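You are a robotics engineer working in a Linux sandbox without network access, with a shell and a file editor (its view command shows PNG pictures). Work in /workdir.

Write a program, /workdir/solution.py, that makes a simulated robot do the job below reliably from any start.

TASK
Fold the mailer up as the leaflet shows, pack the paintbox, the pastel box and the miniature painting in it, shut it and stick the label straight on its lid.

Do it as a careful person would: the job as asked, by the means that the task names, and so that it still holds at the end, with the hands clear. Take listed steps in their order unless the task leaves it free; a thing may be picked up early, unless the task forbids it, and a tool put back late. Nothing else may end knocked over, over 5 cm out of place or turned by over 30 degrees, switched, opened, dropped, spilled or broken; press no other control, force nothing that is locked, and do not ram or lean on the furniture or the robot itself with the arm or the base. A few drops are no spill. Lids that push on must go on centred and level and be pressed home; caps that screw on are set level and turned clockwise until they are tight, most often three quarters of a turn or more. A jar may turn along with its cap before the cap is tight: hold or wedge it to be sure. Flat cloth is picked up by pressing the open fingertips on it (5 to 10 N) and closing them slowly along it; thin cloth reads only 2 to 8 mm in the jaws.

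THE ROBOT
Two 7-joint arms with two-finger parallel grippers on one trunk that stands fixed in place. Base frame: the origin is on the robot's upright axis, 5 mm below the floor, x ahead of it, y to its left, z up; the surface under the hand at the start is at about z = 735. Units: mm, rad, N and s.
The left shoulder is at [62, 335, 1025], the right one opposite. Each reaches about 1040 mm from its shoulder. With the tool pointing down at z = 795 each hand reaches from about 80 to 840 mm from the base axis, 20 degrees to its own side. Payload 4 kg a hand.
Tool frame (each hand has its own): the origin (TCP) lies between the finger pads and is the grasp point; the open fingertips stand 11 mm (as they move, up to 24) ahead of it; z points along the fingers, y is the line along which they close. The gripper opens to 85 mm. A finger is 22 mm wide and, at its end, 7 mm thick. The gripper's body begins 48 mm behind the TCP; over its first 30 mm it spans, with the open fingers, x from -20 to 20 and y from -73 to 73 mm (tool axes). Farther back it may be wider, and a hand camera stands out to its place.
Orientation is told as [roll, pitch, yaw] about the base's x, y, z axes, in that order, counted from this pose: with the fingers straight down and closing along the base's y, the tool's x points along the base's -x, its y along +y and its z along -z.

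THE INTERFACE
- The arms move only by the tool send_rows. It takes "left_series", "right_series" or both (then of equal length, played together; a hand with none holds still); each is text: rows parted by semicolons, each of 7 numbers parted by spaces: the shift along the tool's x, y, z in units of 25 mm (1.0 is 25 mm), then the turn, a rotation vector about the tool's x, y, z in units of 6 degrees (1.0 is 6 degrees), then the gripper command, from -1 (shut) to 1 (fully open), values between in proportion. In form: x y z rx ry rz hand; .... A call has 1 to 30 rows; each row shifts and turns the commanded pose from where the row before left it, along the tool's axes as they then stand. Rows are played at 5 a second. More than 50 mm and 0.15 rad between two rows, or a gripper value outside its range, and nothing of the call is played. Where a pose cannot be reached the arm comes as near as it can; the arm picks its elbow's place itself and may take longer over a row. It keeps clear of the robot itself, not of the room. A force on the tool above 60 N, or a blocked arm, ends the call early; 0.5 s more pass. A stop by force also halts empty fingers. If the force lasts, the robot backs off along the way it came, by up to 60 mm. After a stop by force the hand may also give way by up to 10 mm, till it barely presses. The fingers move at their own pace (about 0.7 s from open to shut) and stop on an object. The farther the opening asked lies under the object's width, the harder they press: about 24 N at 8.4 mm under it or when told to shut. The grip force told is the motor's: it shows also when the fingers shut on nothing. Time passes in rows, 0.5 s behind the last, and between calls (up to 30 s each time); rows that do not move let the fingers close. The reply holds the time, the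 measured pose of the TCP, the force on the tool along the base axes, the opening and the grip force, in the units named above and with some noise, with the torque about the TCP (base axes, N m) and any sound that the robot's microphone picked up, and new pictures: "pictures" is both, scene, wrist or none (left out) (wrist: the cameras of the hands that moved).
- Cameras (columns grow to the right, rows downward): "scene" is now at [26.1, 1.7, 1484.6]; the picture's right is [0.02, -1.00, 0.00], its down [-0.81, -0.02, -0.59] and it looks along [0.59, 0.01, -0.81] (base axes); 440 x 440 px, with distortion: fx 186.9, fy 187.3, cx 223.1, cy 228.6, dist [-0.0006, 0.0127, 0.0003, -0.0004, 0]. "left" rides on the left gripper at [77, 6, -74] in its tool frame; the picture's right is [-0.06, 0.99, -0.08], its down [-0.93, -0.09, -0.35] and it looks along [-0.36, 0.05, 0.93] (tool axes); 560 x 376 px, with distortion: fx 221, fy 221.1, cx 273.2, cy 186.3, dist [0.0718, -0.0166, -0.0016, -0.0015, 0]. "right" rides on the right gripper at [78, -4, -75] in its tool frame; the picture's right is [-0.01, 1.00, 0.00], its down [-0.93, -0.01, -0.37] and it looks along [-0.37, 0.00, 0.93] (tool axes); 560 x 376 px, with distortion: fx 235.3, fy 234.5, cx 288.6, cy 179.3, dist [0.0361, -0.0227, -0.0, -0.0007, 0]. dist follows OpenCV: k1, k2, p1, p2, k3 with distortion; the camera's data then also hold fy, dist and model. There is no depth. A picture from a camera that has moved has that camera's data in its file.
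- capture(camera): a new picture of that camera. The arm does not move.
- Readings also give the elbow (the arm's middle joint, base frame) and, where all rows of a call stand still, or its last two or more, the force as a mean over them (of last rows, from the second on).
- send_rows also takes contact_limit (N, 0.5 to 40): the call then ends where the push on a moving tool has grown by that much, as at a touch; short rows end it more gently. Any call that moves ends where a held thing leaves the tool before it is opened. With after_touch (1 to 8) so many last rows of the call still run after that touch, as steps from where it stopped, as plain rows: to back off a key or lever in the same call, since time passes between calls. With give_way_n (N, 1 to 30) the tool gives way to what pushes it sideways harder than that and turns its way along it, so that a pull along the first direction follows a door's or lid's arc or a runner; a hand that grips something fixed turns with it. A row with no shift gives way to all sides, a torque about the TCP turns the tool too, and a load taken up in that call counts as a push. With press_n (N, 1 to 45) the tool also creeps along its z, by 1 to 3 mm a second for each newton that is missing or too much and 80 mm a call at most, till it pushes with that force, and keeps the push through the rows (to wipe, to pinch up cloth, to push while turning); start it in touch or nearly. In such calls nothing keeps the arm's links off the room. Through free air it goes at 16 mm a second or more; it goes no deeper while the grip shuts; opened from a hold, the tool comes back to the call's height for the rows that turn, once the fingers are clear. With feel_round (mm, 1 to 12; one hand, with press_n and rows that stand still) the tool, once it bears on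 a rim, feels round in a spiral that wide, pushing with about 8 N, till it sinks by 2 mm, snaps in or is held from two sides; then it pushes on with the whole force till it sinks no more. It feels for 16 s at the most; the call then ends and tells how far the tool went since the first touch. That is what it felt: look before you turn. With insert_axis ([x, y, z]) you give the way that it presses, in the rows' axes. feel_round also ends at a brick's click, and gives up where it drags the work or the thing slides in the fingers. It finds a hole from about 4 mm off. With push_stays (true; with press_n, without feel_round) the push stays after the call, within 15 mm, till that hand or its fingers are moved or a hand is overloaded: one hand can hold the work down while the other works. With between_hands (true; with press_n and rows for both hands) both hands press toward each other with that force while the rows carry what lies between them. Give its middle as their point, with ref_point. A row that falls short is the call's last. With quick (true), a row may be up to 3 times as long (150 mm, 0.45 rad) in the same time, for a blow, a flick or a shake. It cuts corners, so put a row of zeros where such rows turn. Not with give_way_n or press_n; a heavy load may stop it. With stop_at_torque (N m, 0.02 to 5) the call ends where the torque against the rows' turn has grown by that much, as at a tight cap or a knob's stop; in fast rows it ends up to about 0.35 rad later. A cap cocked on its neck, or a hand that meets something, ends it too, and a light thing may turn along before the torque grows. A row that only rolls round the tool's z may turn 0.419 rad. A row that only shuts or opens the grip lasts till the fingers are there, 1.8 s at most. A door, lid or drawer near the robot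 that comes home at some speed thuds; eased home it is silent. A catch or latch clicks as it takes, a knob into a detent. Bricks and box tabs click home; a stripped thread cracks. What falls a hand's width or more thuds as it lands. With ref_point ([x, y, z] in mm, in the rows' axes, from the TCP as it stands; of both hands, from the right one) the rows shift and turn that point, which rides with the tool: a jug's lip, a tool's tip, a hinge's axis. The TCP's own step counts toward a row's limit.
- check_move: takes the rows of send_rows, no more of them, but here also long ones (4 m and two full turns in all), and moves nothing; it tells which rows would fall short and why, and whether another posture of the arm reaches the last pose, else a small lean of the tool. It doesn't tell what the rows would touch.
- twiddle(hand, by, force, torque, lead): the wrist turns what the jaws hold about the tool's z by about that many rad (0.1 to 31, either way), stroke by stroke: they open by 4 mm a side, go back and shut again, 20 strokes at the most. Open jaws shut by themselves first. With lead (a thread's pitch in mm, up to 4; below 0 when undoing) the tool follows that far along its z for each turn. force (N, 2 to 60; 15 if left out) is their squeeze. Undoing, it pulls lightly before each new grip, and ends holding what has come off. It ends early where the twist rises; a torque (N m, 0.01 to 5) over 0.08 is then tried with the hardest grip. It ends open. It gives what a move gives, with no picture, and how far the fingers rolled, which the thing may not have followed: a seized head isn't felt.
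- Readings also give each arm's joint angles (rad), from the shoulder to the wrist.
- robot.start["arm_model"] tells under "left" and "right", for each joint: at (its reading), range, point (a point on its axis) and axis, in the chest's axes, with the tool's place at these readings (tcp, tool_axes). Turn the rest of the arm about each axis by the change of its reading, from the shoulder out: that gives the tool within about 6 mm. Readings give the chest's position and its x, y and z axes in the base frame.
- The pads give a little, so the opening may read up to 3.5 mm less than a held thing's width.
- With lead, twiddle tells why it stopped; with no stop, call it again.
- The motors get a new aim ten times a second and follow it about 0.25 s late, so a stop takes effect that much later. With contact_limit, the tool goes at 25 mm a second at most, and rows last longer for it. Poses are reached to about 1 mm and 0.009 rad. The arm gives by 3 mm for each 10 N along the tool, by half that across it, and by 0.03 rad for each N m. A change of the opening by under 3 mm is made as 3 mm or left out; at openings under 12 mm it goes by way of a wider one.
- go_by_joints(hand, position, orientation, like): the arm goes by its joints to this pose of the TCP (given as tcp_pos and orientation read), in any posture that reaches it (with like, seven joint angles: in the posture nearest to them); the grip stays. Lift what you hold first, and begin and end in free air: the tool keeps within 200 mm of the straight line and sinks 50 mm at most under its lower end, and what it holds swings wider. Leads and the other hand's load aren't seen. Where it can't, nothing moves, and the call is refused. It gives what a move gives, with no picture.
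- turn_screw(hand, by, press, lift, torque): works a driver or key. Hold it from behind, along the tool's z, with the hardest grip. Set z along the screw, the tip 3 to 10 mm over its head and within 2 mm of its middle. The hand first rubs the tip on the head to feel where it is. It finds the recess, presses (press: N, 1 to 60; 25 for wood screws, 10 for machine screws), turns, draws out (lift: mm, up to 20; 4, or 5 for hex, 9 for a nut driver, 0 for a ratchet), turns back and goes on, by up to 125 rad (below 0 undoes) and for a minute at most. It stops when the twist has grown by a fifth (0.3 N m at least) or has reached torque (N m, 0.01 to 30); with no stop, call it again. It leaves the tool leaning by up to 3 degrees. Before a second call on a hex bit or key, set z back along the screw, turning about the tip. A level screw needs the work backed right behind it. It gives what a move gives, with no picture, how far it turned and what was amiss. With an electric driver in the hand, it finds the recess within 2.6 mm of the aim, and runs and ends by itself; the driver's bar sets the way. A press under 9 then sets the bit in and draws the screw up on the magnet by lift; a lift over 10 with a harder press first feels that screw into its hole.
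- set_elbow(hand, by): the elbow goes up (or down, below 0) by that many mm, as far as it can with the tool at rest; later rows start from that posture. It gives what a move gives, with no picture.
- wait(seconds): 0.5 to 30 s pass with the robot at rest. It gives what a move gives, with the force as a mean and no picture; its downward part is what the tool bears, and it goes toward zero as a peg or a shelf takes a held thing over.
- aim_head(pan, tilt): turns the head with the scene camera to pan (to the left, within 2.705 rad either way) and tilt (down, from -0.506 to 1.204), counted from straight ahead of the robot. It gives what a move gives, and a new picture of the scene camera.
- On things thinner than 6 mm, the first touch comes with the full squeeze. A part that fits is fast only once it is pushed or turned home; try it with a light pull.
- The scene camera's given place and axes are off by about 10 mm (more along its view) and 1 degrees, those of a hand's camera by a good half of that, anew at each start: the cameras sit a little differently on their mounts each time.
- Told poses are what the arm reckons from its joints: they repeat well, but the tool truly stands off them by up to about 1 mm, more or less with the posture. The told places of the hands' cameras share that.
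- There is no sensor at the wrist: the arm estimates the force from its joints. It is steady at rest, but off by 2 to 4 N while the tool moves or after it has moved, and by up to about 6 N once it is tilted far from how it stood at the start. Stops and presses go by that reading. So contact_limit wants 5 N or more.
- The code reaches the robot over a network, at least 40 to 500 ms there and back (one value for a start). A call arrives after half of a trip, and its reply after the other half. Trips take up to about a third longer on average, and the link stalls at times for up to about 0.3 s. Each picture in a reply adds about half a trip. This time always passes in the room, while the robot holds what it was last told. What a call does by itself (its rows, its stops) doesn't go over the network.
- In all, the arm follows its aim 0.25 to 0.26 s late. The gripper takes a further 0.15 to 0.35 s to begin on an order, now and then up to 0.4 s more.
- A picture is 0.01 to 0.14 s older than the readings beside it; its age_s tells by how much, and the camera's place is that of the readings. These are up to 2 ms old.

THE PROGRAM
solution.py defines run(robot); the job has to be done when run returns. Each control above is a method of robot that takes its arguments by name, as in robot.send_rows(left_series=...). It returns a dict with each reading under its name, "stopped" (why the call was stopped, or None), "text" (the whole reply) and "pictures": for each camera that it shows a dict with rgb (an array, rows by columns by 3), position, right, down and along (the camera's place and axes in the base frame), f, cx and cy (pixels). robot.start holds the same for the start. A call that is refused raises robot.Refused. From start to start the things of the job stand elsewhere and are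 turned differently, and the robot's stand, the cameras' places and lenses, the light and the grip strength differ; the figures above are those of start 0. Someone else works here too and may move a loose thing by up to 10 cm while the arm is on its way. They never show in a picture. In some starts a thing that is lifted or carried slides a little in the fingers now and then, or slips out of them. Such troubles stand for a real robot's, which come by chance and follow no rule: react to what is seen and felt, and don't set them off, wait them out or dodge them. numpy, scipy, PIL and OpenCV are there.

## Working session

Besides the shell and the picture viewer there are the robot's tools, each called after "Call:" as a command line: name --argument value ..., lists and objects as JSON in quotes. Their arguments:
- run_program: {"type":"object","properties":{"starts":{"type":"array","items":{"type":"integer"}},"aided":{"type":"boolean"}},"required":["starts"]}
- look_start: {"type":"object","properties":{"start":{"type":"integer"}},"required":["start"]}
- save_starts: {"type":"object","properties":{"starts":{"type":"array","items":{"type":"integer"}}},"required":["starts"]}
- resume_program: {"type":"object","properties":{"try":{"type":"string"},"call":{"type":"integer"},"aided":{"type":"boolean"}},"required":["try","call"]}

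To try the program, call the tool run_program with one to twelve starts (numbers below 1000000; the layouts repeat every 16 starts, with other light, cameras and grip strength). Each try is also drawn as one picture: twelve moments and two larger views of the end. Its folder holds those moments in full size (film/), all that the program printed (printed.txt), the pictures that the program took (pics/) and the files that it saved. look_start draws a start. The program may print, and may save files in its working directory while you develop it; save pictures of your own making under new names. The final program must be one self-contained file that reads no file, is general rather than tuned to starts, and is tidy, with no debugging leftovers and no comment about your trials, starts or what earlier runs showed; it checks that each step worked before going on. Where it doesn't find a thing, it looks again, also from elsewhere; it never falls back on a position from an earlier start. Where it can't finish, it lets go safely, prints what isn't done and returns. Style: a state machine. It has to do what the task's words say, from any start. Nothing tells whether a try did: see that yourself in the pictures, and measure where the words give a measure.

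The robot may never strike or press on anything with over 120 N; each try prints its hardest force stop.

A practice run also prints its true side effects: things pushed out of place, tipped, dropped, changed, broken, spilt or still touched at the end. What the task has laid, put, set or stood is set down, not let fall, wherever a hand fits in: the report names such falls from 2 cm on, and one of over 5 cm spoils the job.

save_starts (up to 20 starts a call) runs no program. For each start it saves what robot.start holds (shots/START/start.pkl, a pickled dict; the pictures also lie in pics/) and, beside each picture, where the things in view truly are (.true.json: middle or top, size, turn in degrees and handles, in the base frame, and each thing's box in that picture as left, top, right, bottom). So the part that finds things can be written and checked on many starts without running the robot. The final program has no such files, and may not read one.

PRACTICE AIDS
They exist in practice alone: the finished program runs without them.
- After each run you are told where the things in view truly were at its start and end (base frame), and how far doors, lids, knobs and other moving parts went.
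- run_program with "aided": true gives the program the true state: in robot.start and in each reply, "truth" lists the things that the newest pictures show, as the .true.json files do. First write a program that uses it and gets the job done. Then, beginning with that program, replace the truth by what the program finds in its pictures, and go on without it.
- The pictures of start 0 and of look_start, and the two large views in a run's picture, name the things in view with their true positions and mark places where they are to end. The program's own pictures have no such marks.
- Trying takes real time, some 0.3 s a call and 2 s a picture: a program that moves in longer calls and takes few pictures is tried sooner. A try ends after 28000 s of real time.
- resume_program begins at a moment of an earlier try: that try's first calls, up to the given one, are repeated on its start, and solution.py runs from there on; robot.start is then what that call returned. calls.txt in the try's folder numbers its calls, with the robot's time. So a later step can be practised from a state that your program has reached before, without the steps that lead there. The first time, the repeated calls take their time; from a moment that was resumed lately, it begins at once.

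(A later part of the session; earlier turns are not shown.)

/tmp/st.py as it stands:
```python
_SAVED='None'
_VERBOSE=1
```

```bash
cd /workdir; wc -l dev/src/*; cat dev/s.sh dev/l.sh dev/g.sh dev/mk.sh
```

```text
   188 dev/src/a_geometry.py
   171 dev/src/b_arm.py
   233 dev/src/c_rig.py
   158 dev/src/d_mailer.py
   164 dev/src/e_vision.py
   253 dev/src/f_survey.py
   232 dev/src/g_moves.py
   149 dev/src/h_plan.py
   813 dev/src/j_job.py
    83 dev/src/z_dev.py
  2444 total
#!/bin/bash
# s.sh NNN : troubles and ends of all starts of a run
for d in /workdir/runs/$1_*; do echo "## ${d##*/}"; grep -v '^    \.' $d/log.txt | awk '/^==/{s=$2" "$3} /^!!|refused|Error/{print s": "$0} /^end/{print s" | "$0}' | sed 's/!! Trouble while[^:]*://' | cut -c1-${W:-150} | uniq; done
#!/bin/bash
# l.sh RUN FROMSTATE TOSTATE : state log
grep -v '^    \.' /workdir/runs/$1/log.txt | awk -v a="== $2" -v b="== $3" 'index($0,a)==1{p=1} index($0,b)==1{exit} p' | sed 's/  */ /g;s/\[ /[/g;s/ tilt0//;s/ cpu.*//;s/\.\]/]/;s/\. / /;s/!! Trouble while[^:]*:/!!/' | ( [ -z "$E" ] && sed 's/err\[[^]]*\] [-0-9.]*//' || cat ) | cut -c1-${W:-200}
#!/bin/bash
# g.sh RUN FROM TO : verbose log lines
awk -v a=$2 -v b=$3 '/^    \./{n=substr($1,2)+0} n>=a&&n<=b' /workdir/runs/$1/log.txt | sed 's/  */ /g;s/\[ /[/g;s/\. \]/]/g;s/\. / /g' | cut -c1-${W:-170}
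#!/bin/bash
# mk.sh [try call] < extra code;  V=1 for a log of every call
cd /workdir
if [ -n "$1" ]; then echo "_SAVED=r'''$(grep -h "^{'n': $2," runs/$1*/data.txt runs/$1*/shots.txt | head -1)'''" > /tmp/st.py; else echo "_SAVED='None'" > /tmp/st.py; fi
echo "_VERBOSE=${V:-1}" >> /tmp/st.py
cat dev/src/[a-z]_*.py /tmp/st.py - > solution.py; python3 -c "import ast;ast.parse(open('solution.py').read())"
```

```bash
cd /workdir && wc -c dev/src/*; cat dev/src/g_moves.py
```

```text
  5264 dev/src/a_geometry.py
  8855 dev/src/b_arm.py
 10965 dev/src/c_rig.py
  7698 dev/src/d_mailer.py
  8233 dev/src/e_vision.py
 12613 dev/src/f_survey.py
 10404 dev/src/g_moves.py
  8023 dev/src/h_plan.py
 40247 dev/src/j_job.py
  5569 dev/src/z_dev.py
117871 total
# ---------------------------------------------------------------- hand poses, in the mailer's frame

def ramp(value, *knots):
    """Interpolate between (value, result) knots."""
    return np.interp(value, *zip(*knots))


def sweep(pose_at, start, end, step=7):
    return [pose_at(angle) for angle in np.linspace(start, end, int(abs(end - start) / step) + 2)]


def inward_tool(side, lean, tilt=0):
    """Fingers that close along y, with the hand leaning out to a side and tilted to the front."""
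    return turn(X, tilt) @ turn(Y, side * lean) @ tool_axes(-Z, -side * X)


def sideways_tool(side, lean, yaw=0):
    """Fingers that close along x, with the hand leaning out to a side and swung round to the front."""
    return turn(Z, -side * yaw) @ turn(Y, side * lean) @ tool_axes(-Z, -Y)


def straddling_tool(side, lean, tilt):
    return turn(Y, side * lean) @ turn(X, tilt) @ tool_axes(-Z, -Y)


def finger_points(opening, fingers=(-1, 1)):
    """Points on the edges of the fingers, in tool axes from the middle of their tips."""
    return np.array([(x, finger * (opening / 2 + back * (6 if height < 5 else 13)), -height)
                     for x, finger, back, height in product((-11, 11), fingers, (0, 1), range(40))])


def behind(angles, name, point, R, opening=0, gap=0):
    """The pose with the fingertips behind a point of a panel, and the fingers against the panel's outer face."""
    frame, outline = folded(angles)[name], PANELS[name].outline
    points = vec(*point, 0) + finger_points(opening) @ R.T @ frame.R
    lead = points[(abs(points[:, :2]) < abs(outline).max(0)).all(1), 2].max()
    return tip_at(frame.point(vec(*point, -CARD / 2 - lead - gap)), R, opening)


def pin_pose(point, R):
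    return tip_at((*point, 0), R, 0).resting(CARD)


def rocking_pin(side, rock):
    return pin_pose((side * 50, 49), turn(X, -rock) @ turn(Y, side * 30) @ tool_axes(-Z, Y))


def middle_pin(side):
    return pin_pose((side * 0.5, -11), inward_tool(side, 30, 10))


def flap_pin(side):
    return pin_pose((side * 164, 0), turn(Y, side * 40) @ tool_axes(-Z, Y))


def base_pin(side):
    return pin_pose((side * 30, -10), sideways_tool(side, 30))


def dragging(point, partner, shoulder, spin):
    """In the base frame: a fingertip on the card, leaning away from its partner and so that the wrist is in easy reach."""
    apart, to_shoulder = unit(point - partner), (shoulder - point) * (1, 1, 0)
    lean = 0.1 * apart + ramp(length(to_shoulder), (300, -0.4), (560, 0), (800, 0.45)) * unit(to_shoulder)
    return tip_at(point, tool_axes(-Z - lean, turn(Z, spin) @ X), 0).resting(point[2] + CARD)


def flap_dragging(side):
    return pin_pose((side * 205, -10), inward_tool(side, 10))


class Walk(NamedTuple):
    """Works the fingertips under a flat edge: one pushes on it and rolls it up, then the other slips below."""
    hover: Pose
    on_card: Pose
    at_edge: Pose
    inward: np.ndarray
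    path: list


def edge_walk(edge, inward, along, span, inset, opening=14, roll=30, yaw=14, push=3.5):
    """The walk at a point of an edge that is a span away from its crease; the card is felt for at an inset."""
    upright, spread = tool_axes(-Z, inward), opening / 2 + 2.7
    first = vec(11, spread * np.sign(upright[:, 1] @ along), -2)
    second = first * (1, -1, 1) - Z * 2 * spread * sind(roll) / cosd(roll)

    def step(finger, yawed, rolled, pitched, height=0.8, depth=push):
        R = turn(np.cross(inward, Z), pitched) @ turn(np.cross(along, inward), yawed) @ turn(np.cross(along, Z), rolled) @ upright
        pose = tip_at(edge - (finger is second) * along * 2 * spread / cosd(roll), R, opening, finger)
        rise = height - pose.lowest
        return pose.moved(Z * rise + inward * (depth + max(rise - 2, 0) ** 2 / 2 / span))

    at_edge = step(first, yaw, -1, -2, 0, 0)
    path = [step(first, yaw, -1, -2, -0.2, depth) for depth in (-3, push)]
    path += [step(first, yaw, roll * share, 0) for share in (1 / 3, 2 / 3, 1)] + [step(first, 0, roll, 0)]
    path += [step(second, -yaw, rolled, pitched) for rolled, pitched in ((roll, 0), (roll / 2, 2), (0, 6))]
    path += [step(second, 0, 0, 18), step(second, 0, 0, 32), step(second, 0, 0, 45, depth=push + 2)]
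    on_card = at_edge.moved(inward * inset + Z * CARD)
    return Walk(on_card.raised(50), on_card, at_edge, inward, path)


def front_walk(side):
    return edge_walk(vec(side * 25, -127.1, 0), Y, side * X, 110, 30, opening=44, roll=16, yaw=9, push=4)


def tuck_walk(side):
    return edge_walk(vec(side * 82.4, 275, 0), -side * X, Y, 300, 20)


def flap_walk(side):
    return edge_walk(vec(side * 243, 8, 0), -side * X, Y, 145, 20)


def front_raising(angle):
    radius, up_the_finger = (69.6, 14) if angle <= 45 else (55.6, 0)
    point = folded({FRONT: angle})[FRONT].point(vec(0, -57.5 - radius, -CARD / 2))
    return tip_at(point, turn(X, 45) @ tool_axes(-Z, Y), 44, vec(11, 0, -up_the_finger))


def front_creasing(side, angle):
    radius = ramp(angle, (30, 66), (60, 58), (110, 52), (150, 62))
    return behind({FRONT: angle}, FRONT, (side * 26, -57.5 - radius), inward_tool(side, 0, ramp(angle, (30, 28), (90, 20), (150, 12))))


def back_tool(side, angle):
    lean = inward_tool(side, ramp(angle, (90, 45), (130, 25)))
    return turn(X, ramp(angle, (100, 0), (130, -10))) @ turn(Z, side * ramp(angle, (25, 0), (70, 12))) @ lean


def back_raising(side, angle):
    x = side * ramp(angle, (8, 80), (20, 74), (70, 66), (130, 55))
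    return behind({BACK: angle}, TUCK, (x, 261.5), back_tool(side, angle), ramp(angle, (8, 14), (25, 0)))


def back_creasing(side, angle):
    return behind({BACK: angle}, BACK, (0, 119.5), back_tool(side, angle))


def ear_folding(side, wall, wall_angle, angle, gap=0):
    if wall == BACK:
        lean, yaw = ramp(angle, (10, 45), (50, 52), (100, 50), (150, 40)), ramp(angle, (50, 0), (150, 36))
        R = turn(X, ramp(angle, (10, -22), (60, 0))) @ sideways_tool(side, lean, yaw)
    else:
        R = turn(X, ramp(angle, (10, 8), (60, 0))) @ sideways_tool(side, 45)
    point = side * ramp(angle, (30, 140), (80, 133), (110, 133), (150, 139)), 69.5 * PANELS[wall].outward[1]
    pose = behind({wall: wall_angle, (EAR, side, wall): angle}, (EAR, side, wall), point, R, gap=gap)
    return pose.raised(6.5 - pose.tip[2] - (finger_points(0) @ R[2]).min())


def overfolding(pose_at, start, end, step=7):
    """The way in behind a flap, and round with it."""
    return [pose_at(start, 18).backed(45), pose_at(start, 14), *sweep(pose_at, start, end, step)]


def wall_squaring(side, wall, angle, gap=0):
    if wall == BACK:
        return back_raising(side, angle).moved(0, gap, 0)
    return behind({FRONT: angle}, FRONT, (side * 75, -110), turn(X, 15) @ sideways_tool(side, 20), gap=gap)


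def flap_raising(side, angle):
    R = turn(Y, side * 45) @ tool_axes(-Z, turn(Z, side * ramp(angle, (45, 0), (85, 90))) @ (-side * X))
    point = side * ramp(angle, (8, 240), (25, 232), (60, 228), (90, 215)), ramp(angle, (20, 0), (80, -10))
    return behind({(OUTER, side): angle}, (INNER, side), point, R, ramp(angle, (8, 14), (25, 0)))


def flap_rolling(side, angle):
    """One finger backs the outer wall while the other rolls the inner wall over by an angle."""
    lean, share = min(45, 90 - angle / 2), min(angle / 140, 1)
    R = straddling_tool(side, lean, 26 * share)
    upper = -side * np.sign(R[0, 1])
    frame = folded({(OUTER, side): 90, (TOP, side): min(angle, 70), (INNER, side): max(angle - 70, 0)})[INNER, side]
    lead = (finger_points(0, [upper]) @ R.T @ frame.R)[:, 2].max()
    point = frame.point(vec(side * 211, 30 * share - 10, -CARD / 2 - lead))
    opening = max((100 - side * point[0]) / cosd(lean), ramp(angle, (0, 30), (60, 60)) * (angle < 90))
    return tip_at(point, R, opening, Y * upper * opening / 2)


def wall_straddling(side, y, height, opening, tilt=26):
    """A finger on each face of a side wall, the outer one touching."""
    return tip_at((side * (100 - opening / 2), y, height), straddling_tool(side, 0, tilt), opening)


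def deep_hold(side):
    """The fingers round a side wall, with the palm on its top."""
    return wall_straddling(side, 20, 14, 10)


def light_hold(side):
    """The fingers round the front end of a side wall, clear of the lid."""
    return wall_straddling(side, -22, 42, 10, 32)


def packing(side, is_long, height):
    """The way in under the lid for an item that is laid down at a height; a long one lies along the mailer."""
    R = turn(X, 5) @ tool_axes(-Z, side * X) if is_long else turn(X, 12) @ tool_axes(-Z, -Y)
    y = -9 if is_long else -2
    return [tip_at((side * aside, y - ahead, z), R, 48) for aside, ahead, z in ((200, 24, 110), (110, 20, 91), (0, 20, 91), (0, 0, 76), (0, 0, height + 6))]


def wing_folding(side, angles, angle, gap=0):
    R = turn(X, ramp(angle, (0, -5), (50, 0), (100, 15), (160, 25))) @ sideways_tool(side, ramp(angle, (40, 62), (160, 45)))
    point = side * ramp(angle, (20, 137), (70, 129), (120, 129), (160, 139)), 190
    return behind({**angles, (WING, side): angle}, (WING, side), point, R, gap=gap)


def tuck_gripping(side, angles, angle):
    grip = tip_at((side * 60, 281, 0), tool_axes(vec(-side * sind(75), -cosd(75), 0), Y), CARD)
    return folded({**angles, TUCK: angle})[TUCK].pose(grip).opened(0)


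def lid_clasping(side, angles, gap=0):
    """One finger behind the lid and the other on the tuck flap, which keeps the flap folded."""
    frames = folded(angles)
    R = inward_tool(side, 0, angles[LID] + ramp(angles[LID], (0, -20), (20, -35)))
    rear = np.sign(R[1, 1])
    on_flap, on_lid = frames[TUCK].point(vec(side * 40, 284, -CARD / 2)), frames[LID].point(vec(0, 239, -CARD / 2))
    opening = (on_lid - on_flap) @ frames[LID].R[:, 2] / (rear * R[:, 1] @ frames[LID].R[:, 2]) + gap
    return tip_at(on_flap, R, opening, -Y * rear * opening / 2)


def lid_pushing(side, angles, tilt, opening):
    """The rear finger on the lid and the other ahead of the box."""
    R = inward_tool(side, 0, tilt)
    return tip_at(folded(angles)[LID].point(vec(side * 40, 194, -CARD / 2)), R, opening, Y * np.sign(R[1, 1]) * opening / 2)


def label_pinching(side, skew):
    """In the label's frame: a level grip on its front corner on a side, skewed out from the front."""
    along = vec(-side * sind(skew), cosd(skew), 0)
    return tip_at((side * 29, -38, 0), tool_axes(along, np.cross(side * Z, along)), 0)
```

```bash
cd /workdir && grep -n "def \|^class " dev/src/j_job.py; E=1 dev/l.sh 067_start118 FIRST_WING PEEL | head -80
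```

```text
3:class State(Enum):
39:def require(condition, complaint):
44:class Job:
47:    def __init__(self, robot):
55:    def run(self):
73:    def step(self, state):
107:    def take_stock(self, failures):
120:    def for_both_hands(action):
127:    def let_go(self, side):
137:    def give_up(self, side):
149:    def fixtures(self):
152:    def blocks(self):
155:    def nearer_side(self, point):
158:    def free_side(self):
163:    def reach(self, side, path):
171:    def approach(self, side, path):
175:    def follow(self, side, path, **pace):
179:    def withdraw(self, side):
188:    def stand_aside(self, side):
198:    def pin(self, side, pose, force):
209:    def hold(self, side, pose, force, onward=()):
223:    def view(self, camera):
228:    def look(self, side, eye, target, heading=None):
230:        def pose_for(angle):
243:    def mailer_views(self, side):
248:    def inspect(self, side):
261:    def expect(self, folds):
264:    def search_item(self, name, view, middle, half_size, grain):
270:    def spot_item(self, name):
282:    def look_down(self, spot, height):
287:    def measure_item(self, name):
303:    def survey(self):
316:    def calibrate(self):
332:        def shape(values):
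339:        def scene_shape(error):
351:    def plan(self):
360:    def floor_in_use(self):
363:    def make_room(self):
371:    def straying(self):
376:    def align(self, stage, tolerance=1):
393:    def drag_blank(self, way):
395:        def paths_for(spots):
406:    def drag_by_flaps(self, way):
409:    def drag(self, paths):
423:    def tow(self, way):
433:    def pick(self, name, R, onward=lambda side: []):
455:    def check_load(self, side):
458:    def set_down(self, side, pose, spread):
470:    def put_aside(self, side, floor):
480:    def pack(self, name):
482:        def way_in(side):
508:    def lift_edge(self, side, walk, onward):
524:    def raise_front(self):
542:    def raise_back(self):
554:    def crease_back(self):
570:    def crease_front(self):
583:    def steady_for(self, side):
591:    def overfold(self, side, crease, pose_at, utmost):
602:    def fold_ears(self, side):
609:    def square_walls(self):
622:    def roll_side(self, side):
651:    def lock_side(self, side):
661:    def crease_wing(self, which):
668:    def crease_tuck(self):
688:    def lid_angle(self):
691:    def is_shut(self, views):
694:    def shut(self):
696:        def clasping(lid, tuck, gap=0):
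699:        def pushing(lid, tilt=5, opening=80):
727:    def measure_label(self):
740:    def label_paths(self, side, skew):
748:    def peel(self):
749:        def merit(grip):
769:    def lay(self):
778:    def tack(self):
790:    def dab(self, side, pose):
796:    def smooth(self):
807:    def finish(self):
812:def run(robot):
== FIRST_WING #774 t1410
 I a0.86 #785 [528 33] -72.6 err[-0.3 -0.2 0. ] -0.4 BW=89(90) FW=89(90) L=2(1) min[1 -3 12] y-90 t0 pas[0 -1 28] y89 t0 pai[-2 -9 44] y180 t0
 I a0.89 #799 [528 33] -72.7 err[-0.9 0.1 0. ] -0.3 BW=89(89) FW=89(89) RLW=92 min[0 -2 12] y-90 t0 pas[0 -1 28] y89 t0 pai[-2 -9 44] y180 t0
== SECOND_WING #799 t1469
 I a0.87 #816 [529 33] -73.0 err[-0.1 0.2 0. ] -0.0 BW=88(90) FW=89(89) RLW=91(92) min[1 -2 12] y-90 t0 pas[1 -1 28] y89 t0 pai[-1 -9 44] y180 t0
 I a0.83 #833 [528 32] -72.9 err[-0.8 0.4 0. ] -0.1 BW=89(89) FW=89(90) LLW=94 RLW=92(92) min[0 -2 12] y-90 t0 pas[1 -1 28] y89 t0 pai[-1 -8 44] y180 t0
== CREASE_TUCK #833 t1546
 I a0.89 #840 [528 32] -72.8 err[-0.1 0.4 0. ] -0.2 BW=89(89) FW=89(90) LLW=94 RLW=92(92) min[1 -2 12] y-90 t0 pas[1 -1 28] y89 t0 pai[-1 -8 44] y180 t0
 I a0.92 #857 [528 32] -72.9 err[-0.3 -0. 0. ] -0.1 BW=90(89) FW=89(90) L=-2(-0) LLW=93 RLW=93(92) TF=52(52) min[1 -3 12] y-90 t0 pas[1 0 28] y89 t0 pai[-1 -8 44] y180 t0
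== SHUT #857 t1589
 I a0.92 #869 [530 32] -72.8 err[-0.6 0.1 0. ] -0.2 BW=90 FW=89(90) L=-2(-0) LLW=93(95) RLW=93(92) TF=52(52) min[1 -1 12] y-90 t0 pas[0 0 28] y89 t0 pai[-1 -8 44] y180 t0
 I a0.90 #889 [524 32] -71.6 err[0.3 0.1 0. ] -0.4 BW=91(91) FW=90(91) L=54(54) LLW=92(94) RLW=93 TF=57(58) min[0 -1 12] y-90 t0 pas[0 0 28] y89 t0 pai[-1 -8 44] y180 t0
!! the lid is not down
 I a0.92 #899 [524 32] -71.6 err[0.2 0.2 0. ] -0.4 BW=91(91) FW=91(91) L=54(54) LLW=94(94) RLW=93 TF=57(58) min[0 -1 12] y-90 t0 pas[0 0 28] y89 t0 pai[-1 -8 44] y180 t0
== SHUT #899 t1688
 I a0.90 #905 [524 32] -71.7 err[0.1 0.1 0. ] -0.3 BW=91(91) FW=90(91) L=54(54) LLW=94(94) RLW=93 TF=58(58) min[0 -1 12] y-90 t0 pas[0 0 28] y89 t0 pai[-1 -8 44] y180 t0
 I a0.51 #922 [524 32] -74.2 err[-0.4 21.1 0. ] 0.2 BW=73(91) FW=90(91) L=96(55) LLW=78(94) RLW=16 TF=97(53) min[-1 20 12] y-91 t0 pas[-1 22 28] y88 t0 pai[-2 14 44] y179 t0
!! the lid is not down
 I a0.64 #939 [543 38] -74.3 err[-0. 0.7 0. ] 0.3 BW=91(91) FW=90(91) L=95(55) LLW=79(94) RLW=9(92) TF=97(53) min[0 0 12] y-91 t0 pas[-1 2 28] y88 t0 pai[-2 -6 44] y179 t0
== SHUT #939 t1770
 I a0.56 #946 [543 37] -74.3 err[-0.3 0.7 0. ] 0.3 BW=91(91) FW=91(91) L=90(55) LLW=79(94) RLW=10(92) TF=97(53) min[-1 0 12] y-91 t0 pas[-1 2 28] y88 t0 pai[-2 -6 44] y179 t0
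 I a0.59 #960 [542 39] -73.9 err[-0.4 0.6 0. ] -0.1 BW=91(91) FW=91(91) L=94(55) LLW=78(94) RLW=10(92) TF=53(54) min[-1 0 12] y-91 t0 pas[-1 2 28] y88 t0 pai[-2 -6 44] y179 t0
!! the lid is not down
 I a0.91 #968 [541 40] -73.9 err[-0.1 0.6 0. ] -0.1 BW=91(91) FW=90(91) L=55(55) LLW=73(94) RLW=44(92) TF=53(54) min[0 0 12] y-91 t0 pas[-1 2 28] y88 t0 pai[-2 -6 44] y179 t0
== SHUT #968 t1836
 I a0.89 #975 [541 40] -74.0 err[-0.2 0.9 0. ] -0.0 BW=91(91) FW=90(91) L=55(55) LLW=72(94) RLW=44(92) TF=54(54) min[0 0 12] y-91 t0 pas[-1 2 28] y88 t0 pai[-2 -6 44] y179 t0
 I a0.61 #992 [563 44] -77.2 err[-0.1 0.4 0. ] 0.2 BW=91(91) FW=91(91) L=97(55) LLW=79(94) RLW=44(92) TF=64(53) min[0 -1 12] y-92 t0 pas[-1 1 28] y88 t0 pai[-3 -6 44] y178 t0
!! the lid is not down
 I a0.59 #1000 [562 44] -77.3 err[-0. 0.6 0. ] 0.3 BW=91(91) FW=91(91) L=100(55) LLW=79(94) RLW=44(92) TF=66(53) min[0 0 12] y-92 t0 pas[-1 1 28] y88 t0 pai[-3 -6 44] y178 t0
== SHUT #1000 t1906
 I a0.57 #1007 [562 44] -77.3 err[-0.1 0.7 0. ] 0.3 BW=91(91) FW=91(91) L=95(55) LLW=79(94) RLW=44(92) TF=55(53) min[0 0 12] y-92 t0 pas[-1 1 28] y88 t0 pai[-3 -6 44] y178 t0
 I a0.59 #1021 [561 44] -76.8 err[-0.6 0.7 0. ] -0.2 BW=91(91) FW=90(91) L=95(55) LLW=79(94) RLW=44(92) TF=90(53) min[-1 0 12] y-91 t0 pas[-1 1 28] y88 t0 pai[-2 -6 44] y179 t0
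!! the lid is not down
 I a0.59 #1029 [561 44] -76.8 err[-0.4 0.6 0. ] -0.2 BW=91(91) FW=91(91) L=96(55) LLW=79(94) RLW=44(92) TF=90(53) min[-1 0 12] y-91 t0 pas[0 1 28] y88 t0 pai[-2 -6 44] y179 t0
== SHUT #1029 t1966
 I a0.58 #1036 [561 44] -76.9 err[-0.6 0.8 0. ] -0.1 BW=91(91) FW=90(91) L=94(55) LLW=78(94) RLW=44(92) TF=90(53) min[-1 0 12] y-91 t0 pas[-1 1 28] y88 t0 pai[-2 -6 44] y179 t0
 I a0.56 #1050 [560 46] -76.4 err[-0.4 0.5 0. ] 0.4 BW=91(91) FW=91(91) L=93(55) LLW=78(94) RLW=44(92) TF=90(54) min[-1 -1 12] y-92 t0 pas[-1 2 28] y87 t0 pai[-3 -6 44] y178 t0
!! the lid is not down
!! Not done: shutting the lid; peeling the label off; laying the label on the lid; tacking the label down and letting go of it; pressing the label down; taking the hands away
end #1052 t2020 real 47236..50239
```

```bash
cd /workdir && sed -n 1,362p dev/src/j_job.py
```

```text
# ---------------------------------------------------------------- the job

class State(Enum):
    SURVEY = "finding the mailer, the table and the label"
    CALIBRATE = "measuring the cameras against the blank"
    PLAN = "choosing where to work"
    MAKE_ROOM = "moving the goods out of the blank's way"
    ALIGN_BLANK = "sliding the blank into reach"
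    RAISE_FRONT = "raising the front wall"
    RAISE_BACK = "raising the back wall"
    CREASE_BACK = "creasing the back wall"
    CREASE_FRONT = "creasing the front wall"
    ALIGN_RIGHT = "sliding the mailer to the right hand"
    RIGHT_EARS = "folding the right ears in"
    SQUARE_WALLS = "setting the front and back walls upright"
    RIGHT_SIDE = "rolling and locking the right side"
    ALIGN_LEFT = "sliding the mailer to the left hand"
    LEFT_EARS = "folding the left ears in"
    LEFT_SIDE = "rolling and locking the left side"
    ALIGN_TRAY = "sliding the mailer to where it is shut"
    PACK_PAINTING = "packing the miniature painting"
    PACK_PASTELS = "packing the pastel box"
    PACK_PAINTBOX = "packing the paintbox"
    FIRST_WING = "creasing the lid's first wing"
    SECOND_WING = "creasing the lid's second wing"
    CREASE_TUCK = "creasing the tuck flap"
    SHUT = "shutting the lid"
    PEEL = "peeling the label off"
    LAY = "laying the label on the lid"
    TACK = "tacking the label down and letting go of it"
    SMOOTH = "pressing the label down"
    FINISH = "taking the hands away"


ATTEMPTS = 6
USUAL_TABLE_HEIGHT = 730


def require(condition, complaint):
    if not condition:
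        raise Trouble(complaint)


class Job:
    """The state machine. Each state checks its own result, and is taken up again after a trouble."""

    def __init__(self, robot):
        self.rig = Rig(robot)
        self.hands = self.rig.hands
        self.mounts = {camera: np.zeros(7) for camera in ("scene", *NAMES.values())}
        self.mailer = self.table = self.label = self.places = self.stage = self.label_grip = None
        self.items, self.holds, self.carried = {}, {}, {}
        self.locked_creases, self.stack_height = set(), CARD

    def run(self):
        states, failures = list(State), 0
        while states and failures < ATTEMPTS:
            try:
                if failures and self.places:
                    self.take_stock(failures)
                self.step(states[0])
                states, failures = states[1:], 0
            except Trouble as trouble:
                print(f"Trouble while {states[0].value}: {trouble}")
                failures += 1
                self.for_both_hands(self.let_go)
        if states:
            self.for_both_hands(self.give_up)
            print("Not done: " + "; ".join(state.value for state in states))
        else:
            print("The mailer is packed, shut and labelled.")

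    def step(self, state):
        action, *arguments = {
            State.SURVEY: [self.survey],
            State.CALIBRATE: [self.calibrate],
            State.PLAN: [self.plan],
            State.MAKE_ROOM: [self.make_room],
            State.ALIGN_BLANK: [self.align, WALLS],
            State.RAISE_FRONT: [self.raise_front],
            State.RAISE_BACK: [self.raise_back],
            State.CREASE_BACK: [self.crease_back],
            State.CREASE_FRONT: [self.crease_front],
            State.ALIGN_RIGHT: [self.align, RIGHT_SIDE],
            State.RIGHT_EARS: [self.fold_ears, RIGHT],
            State.SQUARE_WALLS: [self.square_walls],
            State.RIGHT_SIDE: [self.lock_side, RIGHT],
            State.ALIGN_LEFT: [self.align, LEFT_SIDE],
            State.LEFT_EARS: [self.fold_ears, LEFT],
            State.LEFT_SIDE: [self.lock_side, LEFT],
            State.ALIGN_TRAY: [self.align, CLOSING],
            State.PACK_PAINTING: [self.pack, PAINTING],
            State.PACK_PASTELS: [self.pack, PASTELS],
            State.PACK_PAINTBOX: [self.pack, PAINTBOX],
            State.FIRST_WING: [self.crease_wing, -1],
            State.SECOND_WING: [self.crease_wing, 1],
            State.CREASE_TUCK: [self.crease_tuck],
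            State.SHUT: [self.shut],
            State.PEEL: [self.peel],
            State.LAY: [self.lay],
            State.TACK: [self.tack],
            State.SMOOTH: [self.smooth],
            State.FINISH: [self.finish],
        }[state]
        action(*arguments)

    def take_stock(self, failures):
        """After a trouble, begin afresh: take the free arms aside, look at the mailer, and slide it back if it has strayed."""
        for side, hand in self.hands.items():
            if not len(hand.load):
                self.stand_aside(side)
        self.inspect(self.free_side())
        has_handle = self.locked_creases or self.mailer.angle((OUTER, RIGHT)) < 12
        is_packing = self.carried or self.stack_height > CARD
        tolerance = 1.5 if failures == 1 else 0.5
        if self.stage is not None and has_handle and not is_packing and self.straying() > tolerance:
            self.align(self.stage, tolerance)

    @staticmethod
    def for_both_hands(action):
        for side in SIDES:
            try:
                action(side)
            except Trouble as trouble:
                print(f"Trouble while letting go: {trouble}")

    def let_go(self, side):
        """Take a hand off its work, and note where a thing has fallen that it no longer carries."""
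        hand = self.hands[side]
        if hand.is_empty:
            hand.load = NO_LOAD
            if side in self.carried:
                name, item, grip = self.carried.pop(side)
                self.items[name] = item.moved((hand.pose.p - grip.p) * (1, 1, 0))
        self.withdraw(side)

    def give_up(self, side):
        hand = self.hands[side]
        if side in self.carried:
            self.put_aside(side, self.floor_in_use())
        elif len(hand.load):
            way_in, peeling, carrying, _ = self.label_paths(*self.label_grip)
            hand.move([hand.aim.raised(carrying[0].p[2] - hand.aim.p[2]), carrying[0], *peeling[::-1], *way_in[::-1]], stride=15)
            hand.load = NO_LOAD
        self.stand_aside(side)

    # ---- getting about

    def fixtures(self):
        return self.table.fixtures() + self.label.feeder()

    def blocks(self):
        return [self.table.top(), *self.fixtures(), *self.mailer.blocks(), *(item.block() for item in self.items.values())]

    def nearer_side(self, point):
        return min(SIDES, key=lambda side: length(point - self.hands[side].arm.shoulder))

    def free_side(self):
        """The side of the hand that can best be spared to look at the mailer."""
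        return min(SIDES, key=lambda side: (len(self.hands[side].load), self.holds.get(side) == "gripping",
                                            length(self.mailer.frame.o - self.hands[side].arm.shoulder)))

    def reach(self, side, path):
        """Bring a hand to the start of a path; the other one makes way, unless it is at work."""
        self.withdraw(side)
        other = self.hands[-side]
        if -side not in self.holds and not len(other.load) and Surroundings([], *other.balls()).gaps(*swept_balls(path)).min() < 90:
            self.stand_aside(-side)
        self.hands[side].reach(path, self.blocks())

    def approach(self, side, path):
        """Bring a hand to the start of a path in the mailer's frame."""
        self.reach(side, self.mailer.frame.path(path))

    def follow(self, side, path, **pace):
        self.holds.setdefault(side, "working")
        self.hands[side].move(self.mailer.frame.path(path), **pace)

    def withdraw(self, side):
        """Take a hand off whatever it works on, back along its fingers."""
        hand, hold = self.hands[side], self.holds.pop(side, None)
        if hold:
            hand.relax()
            if hold == "gripping":
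                hand.grip(hand.pose.g + 18)
            hand.move([hand.aim.backed(70)], stride=20)

    def stand_aside(self, side):
        """Take an arm out of the way; if it is hemmed in, it first draws further back and up."""
        self.withdraw(side)
        hand = self.hands[side]
        try:
            hand.stand_aside(self.blocks())
        except Trouble:
            hand.move([hand.aim.backed(50).raised(50)], stride=10)
            hand.stand_aside(self.blocks())

    def pin(self, side, pose, force):
        """Hold the mailer down with a fingertip."""
        hand, down = self.hands[side], self.mailer.frame.pose(pose)
        if self.holds.get(side) != "pinning" or length(hand.pose.p - down.p) > 12:
            self.approach(side, [pose.raised(60), pose, pose.raised(-force / 2)])
            self.follow(side, [pose.raised(6)])
            self.follow(side, [pose], stride=4)
            hand.move([down.moved(hand.lead(-force * Z))], stride=4, settle=2)
            self.holds[side] = "pinning"
        require(hand.push()[2] < -0.6 * force, "the fingertip does not bear on the mailer")

    def hold(self, side, pose, force, onward=()):
        """Hold the mailer by a locked side wall."""
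        hand, path = self.hands[side], self.mailer.frame.path([pose, pose.raised(-force / 2), *onward])
        is_there = self.holds.get(side) == "gripping" and length(hand.pose.p - path[0].p) < 12
        if not is_there or hand.arm.ease(hand.joints[None], path[1:], Surroundings(hand.body))[0] < 0.2:
            self.approach(side, [pose.opened(36).backed(80), pose, pose.raised(-force / 2), *onward])
            self.holds[side] = "gripping"
            self.follow(side, [pose.opened(36).backed(3)], stride=12, settle=1)
            hand.grip(0)
        require(4 < hand.pose.g < 16, "the fingers are not round the side wall")
        hand.press(force)

    # ---- looking

    def view(self, camera):
        picture = self.rig.picture(camera)
        centres, radii = zip(*(hand.balls() for hand in self.hands.values()))
        return View(picture, self.mounts[camera], np.vstack(centres), np.concatenate(radii))

    def look(self, side, eye, target, heading=None):
        """Take a picture of a target with a hand's camera, from an eye point or as near to it as suits the arm."""
        def pose_for(angle):
            R = tool_axes(target - eye, turn(Z, angle) @ X) @ turn(Y, 16)
            return Pose(eye - R @ vec(78, 0, -75), R, hand.aim.g)

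        self.withdraw(side)
        hand = self.hands[side]
        to_shoulder = (hand.arm.shoulder - eye) * (1, 1, 0)
        eye = eye + unit(to_shoulder) * (length(to_shoulder) - np.clip(length(to_shoulder), 380, 520)) * 0.7
        heading = Frame(hand.aim.p, hand.aim.R).yaw if heading is None else side * heading
        self.reach(side, hand.easiest([[pose_for(heading - side * away)] for away in (0, 25, -25, 60, 110)], self.blocks()))
        self.rig.wait(0.5)
        return self.view(hand.name)

    def mailer_views(self, side):
        upright = level_frame(*self.mailer.frame.o, np.clip(wrapped(self.mailer.frame.yaw + 90), -45, 45) - 90)
        target = self.mailer.frame.point((0, 45, 40))
        return [self.look(side, upright.point(eye), target) for eye in ((side * 230, -10, 300), (side * 150, -110, 360))]

    def inspect(self, side):
        """Look at the mailer with a hand, and find where it lies and how its loose creases stand."""
        for _ in range(3):
            views = self.mailer_views(side)
            found = track_mailer(views, self.mailer, [name for name in self.mailer.angles if name not in self.locked_creases])
            if agreement(views, found) > 0.5:
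                self.mailer = found
                return views
            for away in SIDES:
                self.stand_aside(away)
            self.mailer = find_mailer(self.view("scene"), self.mailer, range(-45, 46, 3))
        raise Trouble("the mailer does not look as it should")

    def expect(self, folds):
        self.mailer = self.mailer.bent(folds)

    def search_item(self, name, view, middle, half_size, grain):
        plan = Plan(view, middle + Z * ITEM_HEIGHT, half_size, grain)
        hidden = mailer_cover(plan, view.eye, self.mailer)
        hidden |= plan.cover(cast(block.corners(), view.eye, plan.corner[2]) for block in self.table.leaflet[1:])
        return find_item(name, plan, plan.seen & (self.table.inside(plan.points) > 0) & ~grown(hidden, 1))

    def spot_item(self, name):
        """Find an item on the table roughly with the head camera, or failing that with a hand's camera."""
        for side in SIDES:
            self.stand_aside(side)
        item = self.search_item(name, self.view("scene"), self.table.frame.o, (460, 720), 4)
        for x, y in product((-180, 20), (400, 130, -130, -400)):
            spot = self.table.frame.point((x, y, 0))
            item = item or self.search_item(name, self.look_down(spot, 330), spot, (250, 250), 3)
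        if not item:
            raise Missing(f"the {name} is nowhere on the table")
        self.items[name] = item

    def look_down(self, spot, height):
        side = self.nearer_side(spot)
        self.stand_aside(-side)
        return self.look(side, spot + Z * height, spot)

    def measure_item(self, name):
        for _ in range(3):
            view = self.look_down(self.items[name].frame.o, 240)
            item = self.search_item(name, view, self.items[name].frame.o, (180, 180), 2.5)
            if item:
                item = item.shifted(*fit_edges([view], lambda values: item.shifted(*values), vec(8, 8, 5, 4, 3), (14, 7, 4)))
                is_in_the_middle = length(item.frame.o - self.items[name].frame.o) < 60
                self.items[name] = item
                if is_in_the_middle:
                    return item
            else:
                self.spot_item(name)
        raise Trouble(f"the {name} could not be made out")

    # ---- getting ready

    def survey(self):
        room = [Block(level_frame(0, 0, 0, 0), (near, -1000, 0), (1500, 1000, top)) for near, top in ((150, 830), (680, 1020))]
        for hand in self.hands.values():
            hand.stand_aside(room)
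        self.rig.call("aim_head", pan=0, tilt=0.92)
        self.rig.wait(0.5)
        scene = self.view("scene")
        blank = find_mailer(scene, Mailer(level_frame(540, 0, USUAL_TABLE_HEIGHT, 0), {}), range(0, 360, 3))
        self.mailer = fit_level([scene], blank, (15, 15, 4), (3, 2.5))
        require(agreement([scene], self.mailer) > 0.4, "no flat blank is to be seen")
        self.table = find_table(scene, self.mailer)
        self.label = find_label(scene, self.mailer, self.table)

    def calibrate(self):
        """Feel the table's height, and find from pictures of the blank how each camera really sits."""
        scene, views = self.view("scene"), {}
        target = self.mailer.frame.point((0, 70, 0))
        near = self.nearer_side(self.mailer.frame.o)
        for side in (-near, near):
            self.stand_aside(-side)
            views[NAMES[side]] = [self.look(side, target + vec(0, -side * aside, 330), target, heading)
                                  for aside, heading in ((70, -30), (-70, 60), (70, 150))]
        hand, above = self.hands[near], tip_at(self.mailer.frame.o + Z * 35, tool_axes(-Z, near * Y), 0)
        hand.reach([above.raised(60), above.raised(-60)], self.blocks())
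        self.holds[near] = "working"
        hand.move([above], settle=1)
        blank = self.mailer.shifted(0, 0, 0, hand.feel(-Z, 60).lowest - CARD - self.mailer.frame.o[2])
        self.withdraw(near)

        def shape(values):
            for (camera, pictures), error in zip(views.items(), values[3:].reshape(2, 7)):
                self.mounts[camera] = error
                for view in pictures:
                    view.mount(error)
            return blank.shifted(*values[:3])

        def scene_shape(error):
            scene.mount(error)
            return self.mailer

        pictures = sum(views.values(), [])
        self.mailer = shape(fit_edges(pictures, shape, vec(30, 30, 5, *[5, 5, 10, 0.7, 0.7, 0.7, 0.3] * 2), (22, 12, 7, 4, 2.5, 2.5)))
        require(agreement(pictures, self.mailer) > 0.7, "the hand cameras do not agree on the blank")
        self.mounts["scene"] = fit_edges([scene], scene_shape, vec(3, 3, 6, 0.3, 0.3, 0.3, 0.4), (8, 5, 3, 2))
        scene.mount(self.mounts["scene"])
        self.table = find_table(scene, self.mailer)
        self.label = fit_level([scene], find_label(scene, self.mailer, self.table), (8, 8, 4), (3, 2))

    def plan(self):
        for name in USUAL_HALF:
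            self.spot_item(name)
        places = []
        for stage in STAGES:
            near = (places[-1] if places else self.mailer).frame.o
            places.append(choose_place(stage, near, self.hands, self.table, self.fixtures()))
        self.places = places

    def floor_in_use(self):
        return needed_floor(self.mailer.frame, self.places, self.table, self.fixtures())
```

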